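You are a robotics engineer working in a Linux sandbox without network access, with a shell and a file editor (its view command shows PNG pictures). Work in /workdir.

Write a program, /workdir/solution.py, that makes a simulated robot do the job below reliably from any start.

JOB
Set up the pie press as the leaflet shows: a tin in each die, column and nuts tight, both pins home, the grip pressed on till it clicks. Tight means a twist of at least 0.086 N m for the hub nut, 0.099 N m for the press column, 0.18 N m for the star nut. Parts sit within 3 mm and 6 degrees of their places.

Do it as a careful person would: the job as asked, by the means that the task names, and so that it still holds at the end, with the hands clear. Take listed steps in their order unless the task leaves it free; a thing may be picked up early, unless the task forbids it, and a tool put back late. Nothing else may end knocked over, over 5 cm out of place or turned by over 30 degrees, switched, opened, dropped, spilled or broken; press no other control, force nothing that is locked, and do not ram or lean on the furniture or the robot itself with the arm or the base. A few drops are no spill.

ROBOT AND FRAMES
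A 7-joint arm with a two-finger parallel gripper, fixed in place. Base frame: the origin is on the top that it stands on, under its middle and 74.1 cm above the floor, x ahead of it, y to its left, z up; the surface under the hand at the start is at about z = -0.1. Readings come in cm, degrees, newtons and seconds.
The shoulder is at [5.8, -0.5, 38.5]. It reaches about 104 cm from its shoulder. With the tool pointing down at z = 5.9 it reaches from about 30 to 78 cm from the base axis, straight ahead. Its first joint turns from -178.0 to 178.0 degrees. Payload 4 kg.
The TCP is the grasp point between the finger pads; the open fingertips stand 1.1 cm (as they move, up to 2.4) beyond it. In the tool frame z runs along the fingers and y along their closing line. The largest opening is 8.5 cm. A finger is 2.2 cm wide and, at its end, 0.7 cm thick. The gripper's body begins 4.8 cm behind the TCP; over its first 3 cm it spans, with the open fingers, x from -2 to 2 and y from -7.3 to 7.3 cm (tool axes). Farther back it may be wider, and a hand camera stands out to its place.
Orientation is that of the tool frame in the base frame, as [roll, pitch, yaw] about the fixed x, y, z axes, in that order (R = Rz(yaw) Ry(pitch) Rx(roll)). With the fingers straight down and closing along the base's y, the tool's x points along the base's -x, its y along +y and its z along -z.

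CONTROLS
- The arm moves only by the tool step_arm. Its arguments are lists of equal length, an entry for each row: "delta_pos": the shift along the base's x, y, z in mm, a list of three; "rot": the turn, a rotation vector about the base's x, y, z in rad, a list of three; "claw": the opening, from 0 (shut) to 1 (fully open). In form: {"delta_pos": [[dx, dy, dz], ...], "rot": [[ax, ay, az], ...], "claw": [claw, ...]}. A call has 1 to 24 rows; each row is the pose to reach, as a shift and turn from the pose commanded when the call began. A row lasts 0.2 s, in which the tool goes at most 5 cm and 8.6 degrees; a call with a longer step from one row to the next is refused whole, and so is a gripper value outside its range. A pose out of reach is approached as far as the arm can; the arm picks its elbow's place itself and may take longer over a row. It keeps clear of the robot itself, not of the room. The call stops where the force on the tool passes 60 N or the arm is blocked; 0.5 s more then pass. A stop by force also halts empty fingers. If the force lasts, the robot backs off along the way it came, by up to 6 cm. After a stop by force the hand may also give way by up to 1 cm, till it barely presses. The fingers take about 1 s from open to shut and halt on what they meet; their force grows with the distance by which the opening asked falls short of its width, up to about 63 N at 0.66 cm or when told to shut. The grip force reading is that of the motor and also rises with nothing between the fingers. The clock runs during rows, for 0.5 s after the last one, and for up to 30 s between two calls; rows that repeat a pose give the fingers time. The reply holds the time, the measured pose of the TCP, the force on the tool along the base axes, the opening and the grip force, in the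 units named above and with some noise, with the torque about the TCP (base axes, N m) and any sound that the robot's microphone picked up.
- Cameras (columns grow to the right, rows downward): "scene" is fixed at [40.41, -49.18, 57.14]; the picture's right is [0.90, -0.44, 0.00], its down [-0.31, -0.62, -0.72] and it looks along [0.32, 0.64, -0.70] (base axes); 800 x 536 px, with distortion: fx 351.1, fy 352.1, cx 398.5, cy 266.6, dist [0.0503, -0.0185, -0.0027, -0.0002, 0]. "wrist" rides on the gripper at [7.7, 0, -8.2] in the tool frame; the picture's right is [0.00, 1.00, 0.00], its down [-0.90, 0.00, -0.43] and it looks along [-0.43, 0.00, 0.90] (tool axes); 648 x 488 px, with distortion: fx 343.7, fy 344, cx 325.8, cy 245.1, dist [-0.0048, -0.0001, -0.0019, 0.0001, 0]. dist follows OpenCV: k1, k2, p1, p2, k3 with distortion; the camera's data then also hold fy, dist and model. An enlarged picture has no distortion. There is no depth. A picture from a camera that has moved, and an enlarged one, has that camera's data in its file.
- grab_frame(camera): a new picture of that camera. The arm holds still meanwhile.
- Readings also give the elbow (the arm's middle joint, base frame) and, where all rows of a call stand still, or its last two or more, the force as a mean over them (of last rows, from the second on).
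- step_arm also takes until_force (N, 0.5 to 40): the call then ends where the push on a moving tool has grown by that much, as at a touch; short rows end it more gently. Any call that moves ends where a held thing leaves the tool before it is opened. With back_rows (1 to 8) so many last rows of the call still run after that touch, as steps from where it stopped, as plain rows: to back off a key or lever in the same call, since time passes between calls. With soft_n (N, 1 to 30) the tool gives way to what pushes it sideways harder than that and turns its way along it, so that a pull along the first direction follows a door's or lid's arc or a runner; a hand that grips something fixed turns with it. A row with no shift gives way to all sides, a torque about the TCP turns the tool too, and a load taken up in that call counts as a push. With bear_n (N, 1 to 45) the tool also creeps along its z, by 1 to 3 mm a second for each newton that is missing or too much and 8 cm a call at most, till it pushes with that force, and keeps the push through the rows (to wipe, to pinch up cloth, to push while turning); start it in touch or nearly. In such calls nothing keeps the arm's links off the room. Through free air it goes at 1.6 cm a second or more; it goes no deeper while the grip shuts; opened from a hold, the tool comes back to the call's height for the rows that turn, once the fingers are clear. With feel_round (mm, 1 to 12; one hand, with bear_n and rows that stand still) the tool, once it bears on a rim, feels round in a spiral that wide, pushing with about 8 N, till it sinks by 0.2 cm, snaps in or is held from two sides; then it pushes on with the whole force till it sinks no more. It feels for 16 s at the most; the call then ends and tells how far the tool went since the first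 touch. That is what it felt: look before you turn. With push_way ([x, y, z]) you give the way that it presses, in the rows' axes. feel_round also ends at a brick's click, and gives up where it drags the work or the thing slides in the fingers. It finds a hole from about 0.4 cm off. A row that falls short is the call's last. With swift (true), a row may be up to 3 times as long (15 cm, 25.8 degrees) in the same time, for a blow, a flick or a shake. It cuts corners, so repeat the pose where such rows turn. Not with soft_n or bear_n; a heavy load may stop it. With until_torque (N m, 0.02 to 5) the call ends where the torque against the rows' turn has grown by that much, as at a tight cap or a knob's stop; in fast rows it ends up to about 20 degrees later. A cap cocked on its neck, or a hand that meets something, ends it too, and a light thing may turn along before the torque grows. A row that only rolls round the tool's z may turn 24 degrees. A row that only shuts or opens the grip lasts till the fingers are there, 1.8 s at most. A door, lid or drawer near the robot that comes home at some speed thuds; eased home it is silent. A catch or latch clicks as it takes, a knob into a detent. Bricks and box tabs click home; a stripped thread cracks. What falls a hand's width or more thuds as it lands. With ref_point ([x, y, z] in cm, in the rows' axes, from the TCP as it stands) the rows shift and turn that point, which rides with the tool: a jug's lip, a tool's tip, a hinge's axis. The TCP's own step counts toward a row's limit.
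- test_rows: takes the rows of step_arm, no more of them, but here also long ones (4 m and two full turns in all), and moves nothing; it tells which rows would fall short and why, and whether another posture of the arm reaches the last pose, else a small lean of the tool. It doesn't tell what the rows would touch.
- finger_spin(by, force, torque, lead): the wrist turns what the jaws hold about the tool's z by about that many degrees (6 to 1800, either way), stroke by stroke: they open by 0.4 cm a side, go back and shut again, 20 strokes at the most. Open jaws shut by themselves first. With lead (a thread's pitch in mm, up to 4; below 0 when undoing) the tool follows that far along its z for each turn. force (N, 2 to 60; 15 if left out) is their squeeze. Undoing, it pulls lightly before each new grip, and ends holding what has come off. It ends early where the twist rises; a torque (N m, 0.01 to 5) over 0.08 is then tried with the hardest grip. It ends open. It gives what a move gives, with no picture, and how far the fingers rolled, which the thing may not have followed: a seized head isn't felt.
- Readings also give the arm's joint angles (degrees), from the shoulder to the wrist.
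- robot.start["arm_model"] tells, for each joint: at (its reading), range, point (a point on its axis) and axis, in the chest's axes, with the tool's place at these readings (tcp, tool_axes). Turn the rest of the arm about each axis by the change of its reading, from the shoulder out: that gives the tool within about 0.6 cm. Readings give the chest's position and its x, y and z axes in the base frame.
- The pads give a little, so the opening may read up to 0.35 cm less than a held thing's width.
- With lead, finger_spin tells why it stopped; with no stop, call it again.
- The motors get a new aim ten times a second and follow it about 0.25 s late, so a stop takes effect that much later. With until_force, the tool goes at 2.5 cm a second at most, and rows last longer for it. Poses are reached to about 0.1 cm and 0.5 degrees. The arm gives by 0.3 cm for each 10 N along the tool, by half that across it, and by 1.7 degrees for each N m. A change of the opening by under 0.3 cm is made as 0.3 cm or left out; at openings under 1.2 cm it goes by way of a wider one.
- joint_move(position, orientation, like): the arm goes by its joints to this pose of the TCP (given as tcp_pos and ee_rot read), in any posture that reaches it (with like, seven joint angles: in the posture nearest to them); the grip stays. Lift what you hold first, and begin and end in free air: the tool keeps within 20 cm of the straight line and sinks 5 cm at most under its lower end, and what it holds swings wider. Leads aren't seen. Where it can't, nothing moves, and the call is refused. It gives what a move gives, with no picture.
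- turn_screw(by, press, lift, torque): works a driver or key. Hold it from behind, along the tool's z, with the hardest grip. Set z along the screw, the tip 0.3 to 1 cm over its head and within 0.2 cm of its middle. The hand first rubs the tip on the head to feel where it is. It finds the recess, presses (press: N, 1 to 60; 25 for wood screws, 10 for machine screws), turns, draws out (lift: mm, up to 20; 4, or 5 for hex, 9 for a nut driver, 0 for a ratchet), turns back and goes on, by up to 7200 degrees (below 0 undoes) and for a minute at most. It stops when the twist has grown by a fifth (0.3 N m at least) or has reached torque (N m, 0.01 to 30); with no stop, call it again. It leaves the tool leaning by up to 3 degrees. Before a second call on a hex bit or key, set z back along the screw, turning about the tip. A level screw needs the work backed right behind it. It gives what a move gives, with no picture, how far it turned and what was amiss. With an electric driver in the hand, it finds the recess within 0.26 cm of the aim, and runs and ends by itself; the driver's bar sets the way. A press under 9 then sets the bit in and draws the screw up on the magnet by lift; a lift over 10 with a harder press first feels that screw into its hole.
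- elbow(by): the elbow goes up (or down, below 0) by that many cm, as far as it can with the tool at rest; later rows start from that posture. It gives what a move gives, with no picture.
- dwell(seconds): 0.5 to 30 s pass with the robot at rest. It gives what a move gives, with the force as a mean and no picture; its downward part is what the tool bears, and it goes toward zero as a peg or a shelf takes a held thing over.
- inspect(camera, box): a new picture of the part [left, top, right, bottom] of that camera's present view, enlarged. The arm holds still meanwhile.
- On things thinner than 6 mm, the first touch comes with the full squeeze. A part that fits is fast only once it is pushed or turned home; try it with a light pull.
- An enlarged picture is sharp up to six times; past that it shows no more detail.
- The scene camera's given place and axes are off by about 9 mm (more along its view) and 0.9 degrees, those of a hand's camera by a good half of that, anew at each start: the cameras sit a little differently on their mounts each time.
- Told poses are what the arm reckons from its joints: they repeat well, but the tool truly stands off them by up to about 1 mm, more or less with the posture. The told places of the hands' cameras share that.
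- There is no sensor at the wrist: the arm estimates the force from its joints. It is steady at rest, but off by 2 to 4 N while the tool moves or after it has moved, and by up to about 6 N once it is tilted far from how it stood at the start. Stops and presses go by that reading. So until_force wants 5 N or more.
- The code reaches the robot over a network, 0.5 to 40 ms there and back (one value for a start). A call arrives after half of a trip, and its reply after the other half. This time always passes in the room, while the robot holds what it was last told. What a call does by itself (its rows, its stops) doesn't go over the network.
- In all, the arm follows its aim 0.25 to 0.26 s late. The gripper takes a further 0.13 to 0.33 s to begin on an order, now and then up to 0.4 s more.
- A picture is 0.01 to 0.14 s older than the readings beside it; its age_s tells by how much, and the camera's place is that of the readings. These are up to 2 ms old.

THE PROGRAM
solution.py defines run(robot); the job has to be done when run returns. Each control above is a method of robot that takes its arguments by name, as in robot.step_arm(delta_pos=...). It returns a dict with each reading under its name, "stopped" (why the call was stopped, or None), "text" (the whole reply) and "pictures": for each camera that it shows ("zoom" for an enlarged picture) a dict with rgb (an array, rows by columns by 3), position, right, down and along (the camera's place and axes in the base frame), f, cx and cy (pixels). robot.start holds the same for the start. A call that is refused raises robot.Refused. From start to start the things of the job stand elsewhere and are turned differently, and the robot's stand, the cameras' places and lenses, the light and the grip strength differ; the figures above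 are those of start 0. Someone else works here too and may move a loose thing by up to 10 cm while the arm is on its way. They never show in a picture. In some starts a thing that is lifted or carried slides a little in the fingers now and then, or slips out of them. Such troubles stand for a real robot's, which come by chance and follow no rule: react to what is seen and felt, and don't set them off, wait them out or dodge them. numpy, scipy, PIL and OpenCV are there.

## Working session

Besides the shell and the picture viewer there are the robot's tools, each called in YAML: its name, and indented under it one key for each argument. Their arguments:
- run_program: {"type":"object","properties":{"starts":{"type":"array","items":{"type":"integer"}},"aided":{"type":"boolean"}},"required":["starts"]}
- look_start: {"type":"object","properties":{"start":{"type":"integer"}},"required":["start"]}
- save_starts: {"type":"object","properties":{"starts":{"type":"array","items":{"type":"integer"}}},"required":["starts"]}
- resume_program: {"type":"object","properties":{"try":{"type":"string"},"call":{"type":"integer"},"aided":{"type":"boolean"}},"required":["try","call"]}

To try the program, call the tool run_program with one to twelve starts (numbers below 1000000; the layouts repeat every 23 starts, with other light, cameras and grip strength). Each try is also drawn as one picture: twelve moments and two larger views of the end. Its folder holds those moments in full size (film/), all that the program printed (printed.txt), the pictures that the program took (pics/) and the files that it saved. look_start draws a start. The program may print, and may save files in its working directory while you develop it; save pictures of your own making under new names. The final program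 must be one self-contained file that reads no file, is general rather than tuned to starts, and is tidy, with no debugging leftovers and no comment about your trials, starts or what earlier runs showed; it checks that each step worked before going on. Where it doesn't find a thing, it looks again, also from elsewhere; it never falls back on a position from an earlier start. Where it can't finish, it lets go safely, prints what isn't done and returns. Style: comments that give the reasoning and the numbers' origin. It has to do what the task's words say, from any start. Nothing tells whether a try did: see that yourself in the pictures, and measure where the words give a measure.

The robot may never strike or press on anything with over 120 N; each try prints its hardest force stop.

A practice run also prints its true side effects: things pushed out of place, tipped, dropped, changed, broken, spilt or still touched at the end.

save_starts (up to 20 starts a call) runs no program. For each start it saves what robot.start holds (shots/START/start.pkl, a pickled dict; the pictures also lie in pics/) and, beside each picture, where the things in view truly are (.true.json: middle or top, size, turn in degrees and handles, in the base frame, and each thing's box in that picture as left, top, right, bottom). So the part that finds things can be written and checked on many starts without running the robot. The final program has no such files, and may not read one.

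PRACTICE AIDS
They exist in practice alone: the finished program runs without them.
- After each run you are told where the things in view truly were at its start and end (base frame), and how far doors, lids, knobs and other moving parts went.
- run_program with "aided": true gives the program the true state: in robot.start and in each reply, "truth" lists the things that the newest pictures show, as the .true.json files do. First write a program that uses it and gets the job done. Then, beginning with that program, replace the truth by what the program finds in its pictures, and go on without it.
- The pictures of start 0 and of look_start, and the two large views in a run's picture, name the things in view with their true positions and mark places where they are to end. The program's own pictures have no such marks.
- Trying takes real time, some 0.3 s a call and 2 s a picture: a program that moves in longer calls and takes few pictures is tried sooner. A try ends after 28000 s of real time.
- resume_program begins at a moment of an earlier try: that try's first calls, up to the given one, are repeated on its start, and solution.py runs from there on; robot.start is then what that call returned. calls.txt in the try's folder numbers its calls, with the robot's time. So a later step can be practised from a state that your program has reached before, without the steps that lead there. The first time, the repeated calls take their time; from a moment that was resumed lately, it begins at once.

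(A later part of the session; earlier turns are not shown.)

run_program:
  starts: [182,183,184,185,186,187,188,189,190,191,192,193]
  aided: false

```text
start 182: the program ran to its end; ended at 1441 s after 586 calls; force stops 0; side effects: none; picture: runs/044_start182/film.png
truly, at the start (base frame, cm): thrust washer middle [74.5, -15.7, 2.0], turned 138.0 degrees; turntable middle [84.9, -27.2, 3.6], turned 138.0 degrees; index pin middle [63.0, 17.0, 3.4], turned 138.0 degrees; pie die middle [101.9, -18.3, 2.4], turned 138.0 degrees; pie tin middle [44.5, 34.6, 2.2], turned 138.0 degrees; pie die middle [95.2, -12.2, 2.4], turned 138.0 degrees; pie tin middle [51.2, 28.5, 2.2], turned 138.0 degrees; pie die middle [88.6, -6.2, 2.4], turned 138.0 degrees; pie tin middle [57.8, 22.5, 2.2], turned 138.0 degrees; pie die middle [79.5, -8.7, 2.4], turned 138.0 degrees; pie tin middle [38.8, 28.3, 2.2], turned 138.0 degrees; column sleeve middle [39.5, 6.0, 4.1], turned 138.0 degrees; press punch middle [33.1, 22.0, 5.9], turned 138.0 degrees; press head middle [36.3, 13.7, 4.3], turned 138.0 degrees; press lever middle [52.4, 8.4, 2.6], turned 138.0 degrees; pivot pin middle [46.6, 22.5, 2.7], turned 28.0 degrees
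truly, at the end (base frame, cm): turntable middle [64.6, -1.3, 4.9], turned 137.0 degrees; index pin middle [64.3, 5.7, 3.9], turned 137.0 degrees; pie die middle [60.7, 2.3, 4.6], turned 135.0 degrees; pie tin middle [68.3, 2.6, 5.6], turned 110.0 degrees; pie die middle [68.3, 2.6, 4.6], turned 66.0 degrees; pie tin middle [68.6, -4.9, 5.5], turned 84.0 degrees; pie die middle [68.7, -5.0, 4.6], turned -129.0 degrees; pie tin middle [61.1, -5.2, 5.5], turned 96.0 degrees; pie die middle [61.0, -5.3, 4.5], turned 48.0 degrees; pie tin middle [60.6, 2.3, 5.5], turned 80.0 degrees; column sleeve middle [56.7, -10.0, 6.7], turned 120.0 degrees; press punch middle [61.0, -5.3, 9.4], turned 97.0 degrees; press head middle [58.7, -7.8, 13.0], turned 137.0 degrees; press lever middle [61.2, -5.1, 14.9], turned 138.0 degrees; pivot pin middle [58.5, -7.3, 15.1], turned -133.0 degrees; hub nut middle [64.6, -1.3, 7.6], turned 150.0 degrees
The pie press is set up.

start 183: the program ran to its end; ended at 1496 s after 637 calls; force stops 0; side effects: none; picture: runs/044_start183/film.png
truly, at the start (base frame, cm): thrust washer middle [70.2, -20.2, 1.7], turned 134.0 degrees; turntable middle [80.0, -32.3, 3.3], turned 134.0 degrees; index pin middle [60.6, 13.1, 3.0], turned 134.0 degrees; pie die middle [97.4, -24.4, 2.1], turned 134.0 degrees; pie tin middle [43.1, 31.6, 1.8], turned 134.0 degrees; pie die middle [91.1, -18.0, 2.1], turned 134.0 degrees; pie tin middle [49.4, 25.2, 1.8], turned 134.0 degrees; pie die middle [84.8, -11.5, 2.1], turned 134.0 degrees; pie tin middle [55.7, 18.8, 1.8], turned 134.0 degrees; pie die middle [75.6, -13.6, 2.1], turned 134.0 degrees; pie tin middle [37.0, 25.7, 1.8], turned 134.0 degrees; column sleeve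 middle [36.5, 3.4, 3.8], turned 134.0 degrees; press punch middle [31.0, 19.7, 5.6], turned 134.0 degrees; press head middle [33.7, 11.2, 3.9], turned 134.0 degrees; press lever middle [49.5, 5.0, 2.2], turned 134.0 degrees; pivot pin middle [44.5, 19.5, 2.3], turned 25.0 degrees
truly, at the end (base frame, cm): turntable middle [61.1, -5.3, 4.6], turned 134.0 degrees; index pin middle [61.2, 1.7, 3.6], turned 135.0 degrees; pie die middle [57.4, -1.5, 4.3], turned 133.0 degrees; pie tin middle [65.1, -1.5, 5.3], turned 105.0 degrees; pie die middle [65.0, -1.5, 4.3], turned 73.0 degrees; pie tin middle [65.0, -9.2, 5.2], turned 84.0 degrees; pie die middle [65.0, -9.1, 4.3], turned 78.0 degrees; pie tin middle [57.3, -9.1, 5.2], turned 94.0 degrees; pie die middle [57.3, -9.1, 4.2], turned 85.0 degrees; pie tin middle [57.4, -1.5, 5.2], turned 77.0 degrees; column sleeve middle [52.7, -13.6, 6.4], turned 118.0 degrees; press punch middle [57.3, -9.1, 9.1], turned 94.0 degrees; press head middle [54.9, -11.4, 12.7], turned 134.0 degrees; press lever middle [57.5, -8.8, 14.6], turned 135.0 degrees; pivot pin middle [54.8, -11.0, 14.8], turned -136.0 degrees; hub nut middle [61.1, -5.3, 7.3], turned 157.0 degrees
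The pie press is set up.

start 184: the program ran to its end; ended at 1456 s after 595 calls; force stops 0; side effects: none; picture: runs/044_start184/film.png
truly, at the start (base frame, cm): thrust washer middle [70.9, -26.1, 2.3], turned 130.0 degrees; turntable middle [79.7, -38.9, 3.9], turned 130.0 degrees; index pin middle [63.8, 7.9, 3.7], turned 130.0 degrees; pie die middle [97.7, -32.2, 2.7], turned 130.0 degrees; pie tin middle [47.7, 27.7, 2.5], turned 130.0 degrees; pie die middle [91.9, -25.4, 2.7], turned 130.0 degrees; pie tin middle [53.5, 20.8, 2.5], turned 130.0 degrees; pie die middle [86.1, -18.5, 2.7], turned 130.0 degrees; pie tin middle [59.4, 13.9, 2.5], turned 130.0 degrees; pie die middle [76.7, -19.8, 2.7], turned 130.0 degrees; pie tin middle [41.2, 22.2, 2.5], turned 130.0 degrees; column sleeve middle [39.0, 0.0, 4.5], turned 130.0 degrees; press punch middle [34.8, 16.7, 6.2], turned 130.0 degrees; press head middle [36.9, 8.0, 4.6], turned 130.0 degrees; press lever middle [52.2, 0.6, 2.9], turned 130.0 degrees; pivot pin middle [48.3, 15.4, 3.0], turned 20.0 degrees
truly, at the end (base frame, cm): turntable middle [63.0, -10.5, 5.2], turned 130.0 degrees; index pin middle [63.5, -3.5, 4.2], turned 158.0 degrees; pie die middle [59.5, -6.4, 4.9], turned 132.0 degrees; pie tin middle [67.1, -7.0, 5.9], turned 89.0 degrees; pie die middle [67.1, -7.1, 5.0], turned 70.0 degrees; pie tin middle [66.5, -14.6, 5.9], turned 81.0 degrees; pie die middle [66.5, -14.7, 4.9], turned 93.0 degrees; pie tin middle [58.8, -14.0, 5.8], turned 88.0 degrees; pie die middle [58.8, -14.1, 4.8], turned 48.0 degrees; pie tin middle [59.5, -6.5, 5.9], turned 74.0 degrees; column sleeve middle [54.0, -18.1, 7.1], turned 113.0 degrees; press punch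 middle [58.9, -14.0, 9.7], turned 95.0 degrees; press head middle [56.3, -16.2, 13.3], turned 130.0 degrees; press lever middle [59.1, -13.8, 15.2], turned 130.0 degrees; pivot pin middle [56.2, -15.7, 15.4], turned -140.0 degrees; hub nut middle [63.0, -10.5, 8.0], turned 150.0 degrees
The pie press is set up.

start 185: the program ran to its end; ended at 1414 s after 582 calls; force stops 0; side effects: none; picture: runs/044_start185/film.png
truly, at the start (base frame, cm): thrust washer middle [73.1, -12.1, 1.6], turned 142.0 degrees; turntable middle [84.4, -22.8, 3.2], turned 142.0 degrees; index pin middle [59.2, 19.7, 3.0], turned 142.0 degrees; pie die middle [100.6, -12.6, 2.0], turned 142.0 degrees; pie tin middle [39.5, 35.9, 1.8], turned 142.0 degrees; pie die middle [93.5, -7.1, 2.0], turned 142.0 degrees; pie tin middle [46.6, 30.3, 1.8], turned 142.0 degrees; pie die middle [86.4, -1.5, 2.0], turned 142.0 degrees; pie tin middle [53.6, 24.8, 1.8], turned 142.0 degrees; pie die middle [77.5, -4.7, 2.0], turned 142.0 degrees; pie tin middle [34.2, 29.2, 1.8], turned 142.0 degrees; column sleeve middle [36.6, 7.0, 3.7], turned 142.0 degrees; press punch middle [29.0, 22.5, 5.5], turned 142.0 degrees; press head middle [32.8, 14.4, 3.9], turned 142.0 degrees; press lever middle [49.3, 10.3, 2.2], turned 142.0 degrees; pivot pin middle [42.5, 24.0, 2.3], turned 32.0 degrees
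truly, at the end (base frame, cm): turntable middle [62.1, 1.5, 4.5], turned 142.0 degrees; index pin middle [61.3, 8.5, 3.5], turned 142.0 degrees; pie die middle [57.9, 4.9, 4.2], turned 142.0 degrees; pie tin middle [65.4, 6.0, 5.2], turned 113.0 degrees; pie die middle [65.5, 5.8, 4.2], turned 82.0 degrees; pie tin middle [66.5, -1.7, 5.1], turned 90.0 degrees; pie die middle [66.4, -1.7, 4.2], turned 103.0 degrees; pie tin middle [58.9, -2.8, 5.1], turned 99.0 degrees; pie die middle [58.8, -2.7, 4.2], turned 92.0 degrees; pie tin middle [57.9, 4.9, 5.1], turned 85.0 degrees; column sleeve middle [54.8, -7.7, 6.3], turned 136.0 degrees; press punch middle [58.8, -2.7, 9.0], turned 102.0 degrees; press head middle [56.8, -5.3, 12.6], turned 142.0 degrees; press lever middle [59.0, -2.5, 14.5], turned 142.0 degrees; pivot pin middle [56.5, -4.9, 14.7], turned -128.0 degrees; hub nut middle [62.1, 1.6, 7.2], turned 165.0 degrees
The pie press is set up.

start 186: the program ran to its end; ended at 1486 s after 617 calls; force stops 0; side effects: none; picture: runs/044_start186/film.png
truly, at the start (base frame, cm): thrust washer middle [74.5, -13.3, 2.0], turned 140.0 degrees; turntable middle [85.4, -24.3, 3.6], turned 140.0 degrees; index pin middle [61.6, 18.9, 3.3], turned 140.0 degrees; pie die middle [102.0, -14.7, 2.4], turned 140.0 degrees; pie tin middle [42.3, 35.6, 2.1], turned 140.0 degrees; pie die middle [95.0, -8.9, 2.4], turned 140.0 degrees; pie tin middle [49.2, 29.8, 2.1], turned 140.0 degrees; pie die middle [88.1, -3.2, 2.4], turned 140.0 degrees; pie tin middle [56.1, 24.1, 2.1], turned 140.0 degrees; pie die middle [79.2, -6.1, 2.4], turned 140.0 degrees; pie tin middle [36.9, 29.1, 2.1], turned 140.0 degrees; column sleeve middle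 [38.6, 6.9, 4.1], turned 140.0 degrees; press punch middle [31.4, 22.5, 5.8], turned 140.0 degrees; press head middle [35.1, 14.4, 4.2], turned 140.0 degrees; press lever middle [51.4, 9.8, 2.5], turned 140.0 degrees; pivot pin middle [45.0, 23.6, 2.6], turned 30.0 degrees
truly, at the end (base frame, cm): turntable middle [63.9, 0.6, 4.8], turned 140.0 degrees; index pin middle [63.3, 7.6, 3.9], turned 141.0 degrees; pie die middle [59.8, 4.0, 4.5], turned 135.0 degrees; pie tin middle [67.4, 4.8, 5.6], turned 112.0 degrees; pie die middle [67.4, 4.8, 4.6], turned 63.0 degrees; pie tin middle [68.1, -2.8, 5.5], turned 88.0 degrees; pie die middle [68.2, -2.8, 4.6], turned 101.0 degrees; pie tin middle [60.4, -3.5, 5.4], turned 102.0 degrees; pie die middle [60.5, -3.5, 4.5], turned 64.0 degrees; pie tin middle [59.8, 4.1, 5.5], turned 83.0 degrees; column sleeve middle [56.4, -8.4, 6.7], turned 121.0 degrees; press punch middle [60.5, -3.6, 9.3], turned 101.0 degrees; press head middle [58.3, -6.1, 13.0], turned 140.0 degrees; press lever middle [60.7, -3.3, 14.9], turned 140.0 degrees; pivot pin middle [58.1, -5.7, 15.0], turned -130.0 degrees; hub nut middle [64.0, 0.7, 7.6], turned 160.0 degrees
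Setback at the die 3: the die 3 is not in the fingers.
The pie press is set up.

start 187: the program ran to its end; ended at 1430 s after 597 calls; force stops 0; side effects: none; picture: runs/044_start187/film.png
truly, at the start (base frame, cm): thrust washer middle [69.5, -23.3, 1.5], turned 131.0 degrees; turntable middle [78.6, -35.9, 3.1], turned 131.0 degrees; index pin middle [61.9, 10.6, 2.8], turned 131.0 degrees; pie die middle [96.4, -29.0, 1.9], turned 131.0 degrees; pie tin middle [45.6, 30.1, 1.6], turned 131.0 degrees; pie die middle [90.5, -22.2, 1.9], turned 131.0 degrees; pie tin middle [51.5, 23.3, 1.6], turned 131.0 degrees; pie die middle [84.6, -15.5, 1.9], turned 131.0 degrees; pie tin middle [57.4, 16.6, 1.6], turned 131.0 degrees; pie die middle [75.3, -16.9, 1.9], turned 131.0 degrees; pie tin middle [39.2, 24.5, 1.6], turned 131.0 degrees; column sleeve middle [37.3, 2.4, 3.6], turned 131.0 degrees; press punch middle [32.7, 19.0, 5.3], turned 131.0 degrees; press head middle [35.0, 10.3, 3.7], turned 131.0 degrees; press lever middle [50.4, 3.2, 2.0], turned 131.0 degrees; pivot pin middle [46.3, 17.9, 2.1], turned 21.0 degrees
truly, at the end (base frame, cm): turntable middle [61.4, -7.9, 4.4], turned 132.0 degrees; index pin middle [61.8, -0.9, 3.4], turned 133.0 degrees; pie die middle [57.8, -3.9, 4.1], turned 131.0 degrees; pie tin middle [65.3, -4.1, 5.1], turned 104.0 degrees; pie die middle [65.3, -4.2, 4.1], turned 67.0 degrees; pie tin middle [65.1, -11.7, 5.0], turned 81.0 degrees; pie die middle [65.1, -11.8, 4.1], turned 97.0 degrees; pie tin middle [57.4, -11.5, 4.9], turned 82.0 degrees; pie die middle [57.4, -11.5, 4.0], turned 68.0 degrees; pie tin middle [57.7, -3.9, 5.0], turned 77.0 degrees; column sleeve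 middle [52.5, -15.6, 6.2], turned 116.0 degrees; press punch middle [57.3, -11.4, 8.8], turned 90.0 degrees; press head middle [54.8, -13.6, 12.5], turned 131.0 degrees; press lever middle [57.5, -11.2, 14.4], turned 131.0 degrees; pivot pin middle [54.7, -13.1, 14.5], turned -140.0 degrees; hub nut middle [61.4, -7.8, 7.1], turned 153.0 degrees
The pie press is set up.

start 188: the program ran to its end; ended at 1628 s after 686 calls; force stops 0; side effects: none; picture: runs/044_start188/film.png
truly, at the start (base frame, cm): thrust washer middle [74.6, -15.8, 2.3], turned 137.0 degrees; turntable middle [84.8, -27.5, 3.9], turned 137.0 degrees; index pin middle [63.6, 17.1, 3.6], turned 137.0 degrees; pie die middle [101.9, -18.8, 2.7], turned 137.0 degrees; pie tin middle [45.3, 34.9, 2.4], turned 137.0 degrees; pie die middle [95.3, -12.7, 2.7], turned 137.0 degrees; pie tin middle [51.9, 28.8, 2.4], turned 137.0 degrees; pie die middle [88.8, -6.5, 2.7], turned 137.0 degrees; pie tin middle [58.5, 22.6, 2.4], turned 137.0 degrees; pie die middle [79.6, -8.9, 2.7], turned 137.0 degrees; pie tin middle [39.5, 28.7, 2.4], turned 137.0 degrees; column sleeve middle [39.9, 6.4, 4.4], turned 137.0 degrees; press punch middle [33.7, 22.5, 6.2], turned 137.0 degrees; press head middle [36.8, 14.2, 4.5], turned 137.0 degrees; press lever middle [52.9, 8.6, 2.8], turned 137.0 degrees; pivot pin middle [47.3, 22.8, 2.9], turned 27.0 degrees
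truly, at the end (base frame, cm): turntable middle [64.9, -1.3, 5.2], turned 137.0 degrees; index pin middle [64.6, 5.7, 4.2], turned 137.0 degrees; pie die middle [61.0, 2.5, 4.9], turned 118.0 degrees; pie tin middle [68.6, 2.7, 5.9], turned 106.0 degrees; pie die middle [68.6, 2.7, 4.9], turned 65.0 degrees; pie tin middle [68.8, -5.0, 5.8], turned 93.0 degrees; pie die middle [68.8, -5.0, 4.9], turned -133.0 degrees; pie tin middle [61.2, -5.3, 5.7], turned 94.0 degrees; pie die middle [61.2, -5.2, 4.8], turned 45.0 degrees; pie tin middle [60.9, 2.4, 5.8], turned 79.0 degrees; column sleeve middle [56.9, -9.9, 7.0], turned 120.0 degrees; press punch middle [61.2, -5.3, 9.7], turned 101.0 degrees; press head middle [58.9, -7.7, 13.4], turned 136.0 degrees; press lever middle [61.4, -5.1, 15.2], turned 137.0 degrees; pivot pin middle [58.7, -7.2, 15.5], turned -132.0 degrees; hub nut middle [64.9, -1.3, 7.9], turned 149.0 degrees
Setback at the die 4: the die 4 is not in the fingers.
Setback at the grip: the grip is out of its place.
The pie press is set up.

start 189: the program ran to its end; ended at 1421 s after 589 calls; force stops 0; side effects: none; picture: runs/044_start189/film.png
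truly, at the start (base frame, cm): thrust washer middle [74.2, -10.5, 1.7], turned 140.0 degrees; turntable middle [85.1, -21.6, 3.3], turned 140.0 degrees; index pin middle [61.3, 21.7, 3.1], turned 140.0 degrees; pie die middle [101.6, -11.9, 2.1], turned 140.0 degrees; pie tin middle [42.1, 38.4, 1.9], turned 140.0 degrees; pie die middle [94.7, -6.2, 2.1], turned 140.0 degrees; pie tin middle [49.0, 32.7, 1.9], turned 140.0 degrees; pie die middle [87.8, -0.4, 2.1], turned 140.0 degrees; pie tin middle [55.9, 26.9, 1.9], turned 140.0 degrees; pie die middle [78.8, -3.3, 2.1], turned 140.0 degrees; pie tin middle [36.6, 31.9, 1.9], turned 140.0 degrees; column sleeve middle [38.3, 9.7, 3.8], turned 140.0 degrees; press punch middle [31.2, 25.4, 5.6], turned 140.0 degrees; press head middle [34.8, 17.2, 4.0], turned 140.0 degrees; press lever middle [51.1, 12.6, 2.3], turned 140.0 degrees; pivot pin middle [44.7, 26.5, 2.4], turned 30.0 degrees
truly, at the end (base frame, cm): turntable middle [63.7, 3.4, 4.6], turned 141.0 degrees; index pin middle [63.0, 10.4, 3.6], turned 142.0 degrees; pie die middle [59.5, 6.8, 4.3], turned 142.0 degrees; pie tin middle [67.0, 7.7, 5.3], turned 113.0 degrees; pie die middle [67.1, 7.6, 4.3], turned 72.0 degrees; pie tin middle [67.9, 0.0, 5.2], turned 81.0 degrees; pie die middle [68.0, 0.1, 4.3], turned 102.0 degrees; pie tin middle [60.2, -0.7, 5.2], turned 91.0 degrees; pie die middle [60.4, -0.7, 4.3], turned 63.0 degrees; pie tin middle [59.5, 6.8, 5.3], turned 82.0 degrees; column sleeve middle [56.1, -5.6, 6.5], turned 145.0 degrees; press punch middle [60.2, -0.7, 9.1], turned 104.0 degrees; press head middle [58.1, -3.2, 12.7], turned 140.0 degrees; press lever middle [60.4, -0.5, 14.6], turned 140.0 degrees; pivot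 pin middle [57.9, -2.8, 14.8], turned -130.0 degrees; hub nut middle [63.7, 3.5, 7.3], turned 150.0 degrees
The pie press is set up.

start 190: the program ran to its end; ended at 1440 s after 603 calls; force stops 0; side effects: none; picture: runs/044_start190/film.png
truly, at the start (base frame, cm): thrust washer middle [74.0, -13.5, 1.6], turned 141.0 degrees; turntable middle [85.1, -24.4, 3.2], turned 141.0 degrees; index pin middle [60.8, 18.6, 2.9], turned 141.0 degrees; pie die middle [101.5, -14.6, 2.0], turned 141.0 degrees; pie tin middle [41.4, 35.1, 1.7], turned 141.0 degrees; pie die middle [94.6, -8.9, 2.0], turned 141.0 degrees; pie tin middle [48.4, 29.4, 1.7], turned 141.0 degrees; pie die middle [87.6, -3.2, 2.0], turned 141.0 degrees; pie tin middle [55.4, 23.7, 1.7], turned 141.0 degrees; pie die middle [78.6, -6.3, 2.0], turned 141.0 degrees; pie tin middle [36.0, 28.5, 1.7], turned 141.0 degrees; column sleeve middle [37.9, 6.3, 3.7], turned 141.0 degrees; press punch middle [30.7, 21.9, 5.4], turned 141.0 degrees; press head middle [34.4, 13.8, 3.8], turned 141.0 degrees; press lever middle [50.7, 9.4, 2.1], turned 141.0 degrees; pivot pin middle [44.2, 23.2, 2.2], turned 31.0 degrees
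truly, at the end (base frame, cm): turntable middle [63.4, 0.3, 4.4], turned 140.0 degrees; index pin middle [62.7, 7.3, 3.4], turned 141.0 degrees; pie die middle [59.3, 3.8, 4.1], turned 139.0 degrees; pie tin middle [66.9, 4.5, 5.1], turned 113.0 degrees; pie die middle [66.9, 4.5, 4.2], turned 75.0 degrees; pie tin middle [67.5, -3.0, 5.1], turned 88.0 degrees; pie die middle [67.6, -3.1, 4.1], turned -95.0 degrees; pie tin middle [59.9, -3.8, 5.0], turned 103.0 degrees; pie die middle [59.9, -3.8, 4.1], turned 77.0 degrees; pie tin middle [59.2, 3.7, 5.1], turned 85.0 degrees; column sleeve middle [56.0, -8.8, 6.3], turned 130.0 degrees; press punch middle [59.9, -3.8, 8.9], turned 101.0 degrees; press head middle [57.9, -6.4, 12.6], turned 141.0 degrees; press lever middle [60.2, -3.6, 14.5], turned 141.0 degrees; pivot pin middle [57.6, -6.0, 14.6], turned -129.0 degrees; hub nut middle [63.4, 0.4, 7.2], turned 164.0 degrees
The pie press is set up.

start 191: the program ran to its end; ended at 1415 s after 581 calls; force stops 0; side effects: none; picture: runs/044_start191/film.png
truly, at the start (base frame, cm): thrust washer middle [69.4, -24.5, 2.3], turned 131.0 degrees; turntable middle [78.5, -37.1, 3.9], turned 131.0 degrees; index pin middle [61.6, 9.3, 3.6], turned 131.0 degrees; pie die middle [96.3, -30.1, 2.7], turned 131.0 degrees; pie tin middle [45.1, 28.7, 2.4], turned 131.0 degrees; pie die middle [90.4, -23.3, 2.7], turned 131.0 degrees; pie tin middle [51.0, 22.0, 2.4], turned 131.0 degrees; pie die middle [84.4, -16.6, 2.7], turned 131.0 degrees; pie tin middle [57.0, 15.2, 2.4], turned 131.0 degrees; pie die middle [75.1, -18.1, 2.7], turned 131.0 degrees; pie tin middle [38.7, 23.1, 2.4], turned 131.0 degrees; column sleeve middle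 [37.0, 0.9, 4.4], turned 131.0 degrees; press punch middle [32.3, 17.5, 6.1], turned 131.0 degrees; press head middle [34.7, 8.9, 4.5], turned 131.0 degrees; press lever middle [50.1, 1.8, 2.8], turned 131.0 degrees; pivot pin middle [45.9, 16.5, 2.9], turned 22.0 degrees
truly, at the end (base frame, cm): turntable middle [61.1, -9.1, 5.1], turned 131.0 degrees; index pin middle [61.6, -2.1, 4.1], turned 131.0 degrees; pie die middle [57.6, -5.0, 4.8], turned 131.0 degrees; pie tin middle [65.2, -5.5, 5.8], turned 93.0 degrees; pie die middle [65.2, -5.6, 4.9], turned 71.0 degrees; pie tin middle [64.7, -13.1, 5.8], turned 80.0 degrees; pie die middle [64.7, -13.2, 4.8], turned 88.0 degrees; pie tin middle [57.0, -12.7, 5.7], turned 89.0 degrees; pie die middle [57.0, -12.6, 4.8], turned 81.0 degrees; pie tin middle [57.6, -5.0, 5.8], turned 72.0 degrees; column sleeve middle [52.3, -16.9, 7.0], turned 124.0 degrees; press punch middle [57.1, -12.7, 9.6], turned 91.0 degrees; press head middle [54.6, -14.9, 13.4], turned 131.0 degrees; press lever middle [57.3, -12.5, 15.2], turned 132.0 degrees; pivot pin middle [54.4, -14.4, 15.4], turned -137.0 degrees; hub nut middle [61.1, -9.1, 7.9], turned 154.0 degrees
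The pie press is set up.

start 192: the program ran to its end; ended at 1427 s after 578 calls; force stops 0; side effects: none; picture: runs/044_start192/film.png
truly, at the start (base frame, cm): thrust washer middle [71.5, -17.6, 2.3], turned 136.0 degrees; turntable middle [81.6, -29.4, 3.9], turned 136.0 degrees; index pin middle [60.8, 15.4, 3.6], turned 136.0 degrees; pie die middle [98.8, -20.9, 2.7], turned 136.0 degrees; pie tin middle [42.7, 33.3, 2.4], turned 136.0 degrees; pie die middle [92.3, -14.7, 2.7], turned 136.0 degrees; pie tin middle [49.2, 27.1, 2.4], turned 136.0 degrees; pie die middle [85.8, -8.5, 2.7], turned 136.0 degrees; pie tin middle [55.7, 20.9, 2.4], turned 136.0 degrees; pie die middle [76.6, -10.8, 2.7], turned 136.0 degrees; pie tin middle [36.8, 27.2, 2.4], turned 136.0 degrees; column sleeve middle [37.0, 4.9, 4.4], turned 136.0 degrees; press punch middle [31.0, 21.0, 6.2], turned 136.0 degrees; press head middle [34.0, 12.7, 4.5], turned 136.0 degrees; press lever middle [50.0, 6.9, 2.8], turned 136.0 degrees; pivot pin middle [44.6, 21.2, 2.9], turned 27.0 degrees
truly, at the end (base frame, cm): turntable middle [61.9, -3.0, 5.2], turned 136.0 degrees; index pin middle [61.8, 4.0, 4.2], turned 137.0 degrees; pie die middle [58.1, 0.7, 4.9], turned 136.0 degrees; pie tin middle [65.7, 1.0, 5.9], turned 108.0 degrees; pie die middle [65.7, 0.9, 4.9], turned 76.0 degrees; pie tin middle [65.8, -6.7, 5.8], turned 86.0 degrees; pie die middle [65.8, -6.7, 4.9], turned 97.0 degrees; pie tin middle [58.2, -7.0, 5.8], turned 96.0 degrees; pie die middle [58.2, -6.9, 4.8], turned 73.0 degrees; pie tin middle [58.1, 0.7, 5.8], turned 78.0 degrees; column sleeve middle [53.8, -11.5, 7.0], turned 117.0 degrees; press punch middle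 [58.2, -7.0, 9.7], turned 96.0 degrees; press head middle [55.9, -9.3, 13.3], turned 136.0 degrees; press lever middle [58.4, -6.7, 15.2], turned 136.0 degrees; pivot pin middle [55.7, -8.9, 15.3], turned -132.0 degrees; hub nut middle [61.9, -3.0, 7.9], turned 156.0 degrees
The pie press is set up.

start 193: the program ran to its end; ended at 1484 s after 619 calls; force stops 0; side effects: none; picture: runs/044_start193/film.png
truly, at the start (base frame, cm): thrust washer middle [71.6, -15.8, 2.3], turned 138.0 degrees; turntable middle [82.1, -27.3, 3.9], turned 138.0 degrees; index pin middle [60.0, 16.9, 3.7], turned 138.0 degrees; pie die middle [99.0, -18.3, 2.7], turned 138.0 degrees; pie tin middle [41.3, 34.3, 2.5], turned 138.0 degrees; pie die middle [92.3, -12.2, 2.7], turned 138.0 degrees; pie tin middle [48.0, 28.3, 2.5], turned 138.0 degrees; pie die middle [85.6, -6.2, 2.7], turned 138.0 degrees; pie tin middle [54.7, 22.2, 2.5], turned 138.0 degrees; pie die middle [76.6, -8.8, 2.7], turned 138.0 degrees; pie tin middle [35.7, 28.0, 2.5], turned 138.0 degrees; column sleeve middle [36.5, 5.7, 4.5], turned 138.0 degrees; press punch middle [30.0, 21.6, 6.2], turned 138.0 degrees; press head middle [33.3, 13.3, 4.6], turned 138.0 degrees; press lever middle [49.4, 8.1, 2.9], turned 138.0 degrees; pivot pin middle [43.5, 22.2, 3.0], turned 28.0 degrees
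truly, at the end (base frame, cm): turntable middle [61.6, -1.5, 5.2], turned 138.0 degrees; index pin middle [61.2, 5.5, 4.2], turned 139.0 degrees; pie die middle [57.6, 2.1, 4.9], turned 136.0 degrees; pie tin middle [65.2, 2.6, 5.9], turned 112.0 degrees; pie die middle [65.3, 2.5, 5.0], turned 74.0 degrees; pie tin middle [65.7, -5.1, 5.9], turned 79.0 degrees; pie die middle [65.7, -5.1, 4.9], turned 103.0 degrees; pie tin middle [58.0, -5.4, 5.8], turned 95.0 degrees; pie die middle [58.1, -5.5, 4.9], turned 86.0 degrees; pie tin middle [57.6, 2.1, 5.9], turned 0.0 degrees; column sleeve middle [53.8, -10.2, 7.1], turned 126.0 degrees; press punch middle [57.9, -5.4, 9.7], turned 101.0 degrees; press head middle [55.8, -8.0, 13.4], turned 139.0 degrees; press lever middle [58.2, -5.3, 15.3], turned 138.0 degrees; pivot pin middle [55.6, -7.5, 15.4], turned -132.0 degrees; hub nut middle [61.7, -1.5, 8.0], turned 162.0 degrees
Setback at the tin 4: the tin 4 is not in the fingers.
The pie press is set up.
```

```bash
cd /workdir && cat dev/ends.py && python3 dev/ends.py 044 && ls runs/044_start188 runs/044_start188/film && tail -50 runs/044_start188/calls.txt | cut -c1-200
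```

```text
# ends.py RUN: montage of the last picture that the program took in each try
import sys,glob,cv2,numpy as np
ims=[]
for d in sorted(glob.glob(f'/workdir/runs/{sys.argv[1]}*')):
    f=sorted(glob.glob(d+'/o*.jpg')) or sorted(glob.glob(d+'/pics/*zoom.png'))
    im=cv2.resize(cv2.imread(f[-1]),(432,325),interpolation=cv2.INTER_AREA); cv2.putText(im,d[-8:]+' '+f[-1].split('/')[-1],(4,18),0,.55,(0,255,255),1,cv2.LINE_AA); ims.append(im)
while len(ims)%4: ims.append(ims[0]*0)
cv2.imwrite('/workdir/tmp/v.png',np.vstack([np.hstack(ims[i:i+4]) for i in range(0,len(ims),4)]))
runs/044_start188:
calls.txt
film
film.png
pics
printed.txt
solution.py

runs/044_start188/film:
00_0s.png
01_26s.png
02_57s.png
03_189s.png
04_240s.png
05_305s.png
06_498s.png
07_651s.png
08_807s.png
09_996s.png
10_1366s.png
11_1628s.png
637 1522.7 s step_arm
638 1522.7 s inspect
639 1532.3 s step_arm
640 1533.1 s step_arm
641 1533.1 s inspect
642 1535.9 s step_arm
643 1535.9 s inspect
644 1541.8 s step_arm
645 1542.6 s step_arm
646 1542.6 s inspect
647 1551.8 s step_arm
648 1551.8 s inspect
649 1563.2 s step_arm
650 1565.2 s step_arm
651 1565.2 s inspect
652 1568.5 s step_arm
653 1569.3 s step_arm
654 1570.2 s joint_move
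655 1570.9 s step_arm
656 1572.2 s step_arm
657 1572.2 s inspect
658 1572.6 s inspect
659 1576.6 s step_arm
660 1576.7 s inspect
661 1582.7 s step_arm
662 1582.7 s inspect
663 1586.3 s step_arm
664 1586.3 s inspect
665 1588.0 s step_arm
666 1591.7 s step_arm
667 1591.8 s inspect
668 1592.6 s inspect
669 1592.9 s inspect
670 1594.0 s step_arm
671 1595.4 s step_arm
672 1595.4 s inspect
673 1596.3 s inspect
674 1601.1 s step_arm
675 1601.2 s inspect
676 1607.4 s step_arm
677 1608.4 s step_arm
678 1608.4 s inspect
679 1614.4 s step_arm
680 1614.4 s inspect
681 1618.0 s step_arm
682 1618.0 s inspect
683 1622.5 s step_arm
684 1622.5 s inspect
685 1624.8 s step_arm
686 1628.2 s joint_move
```

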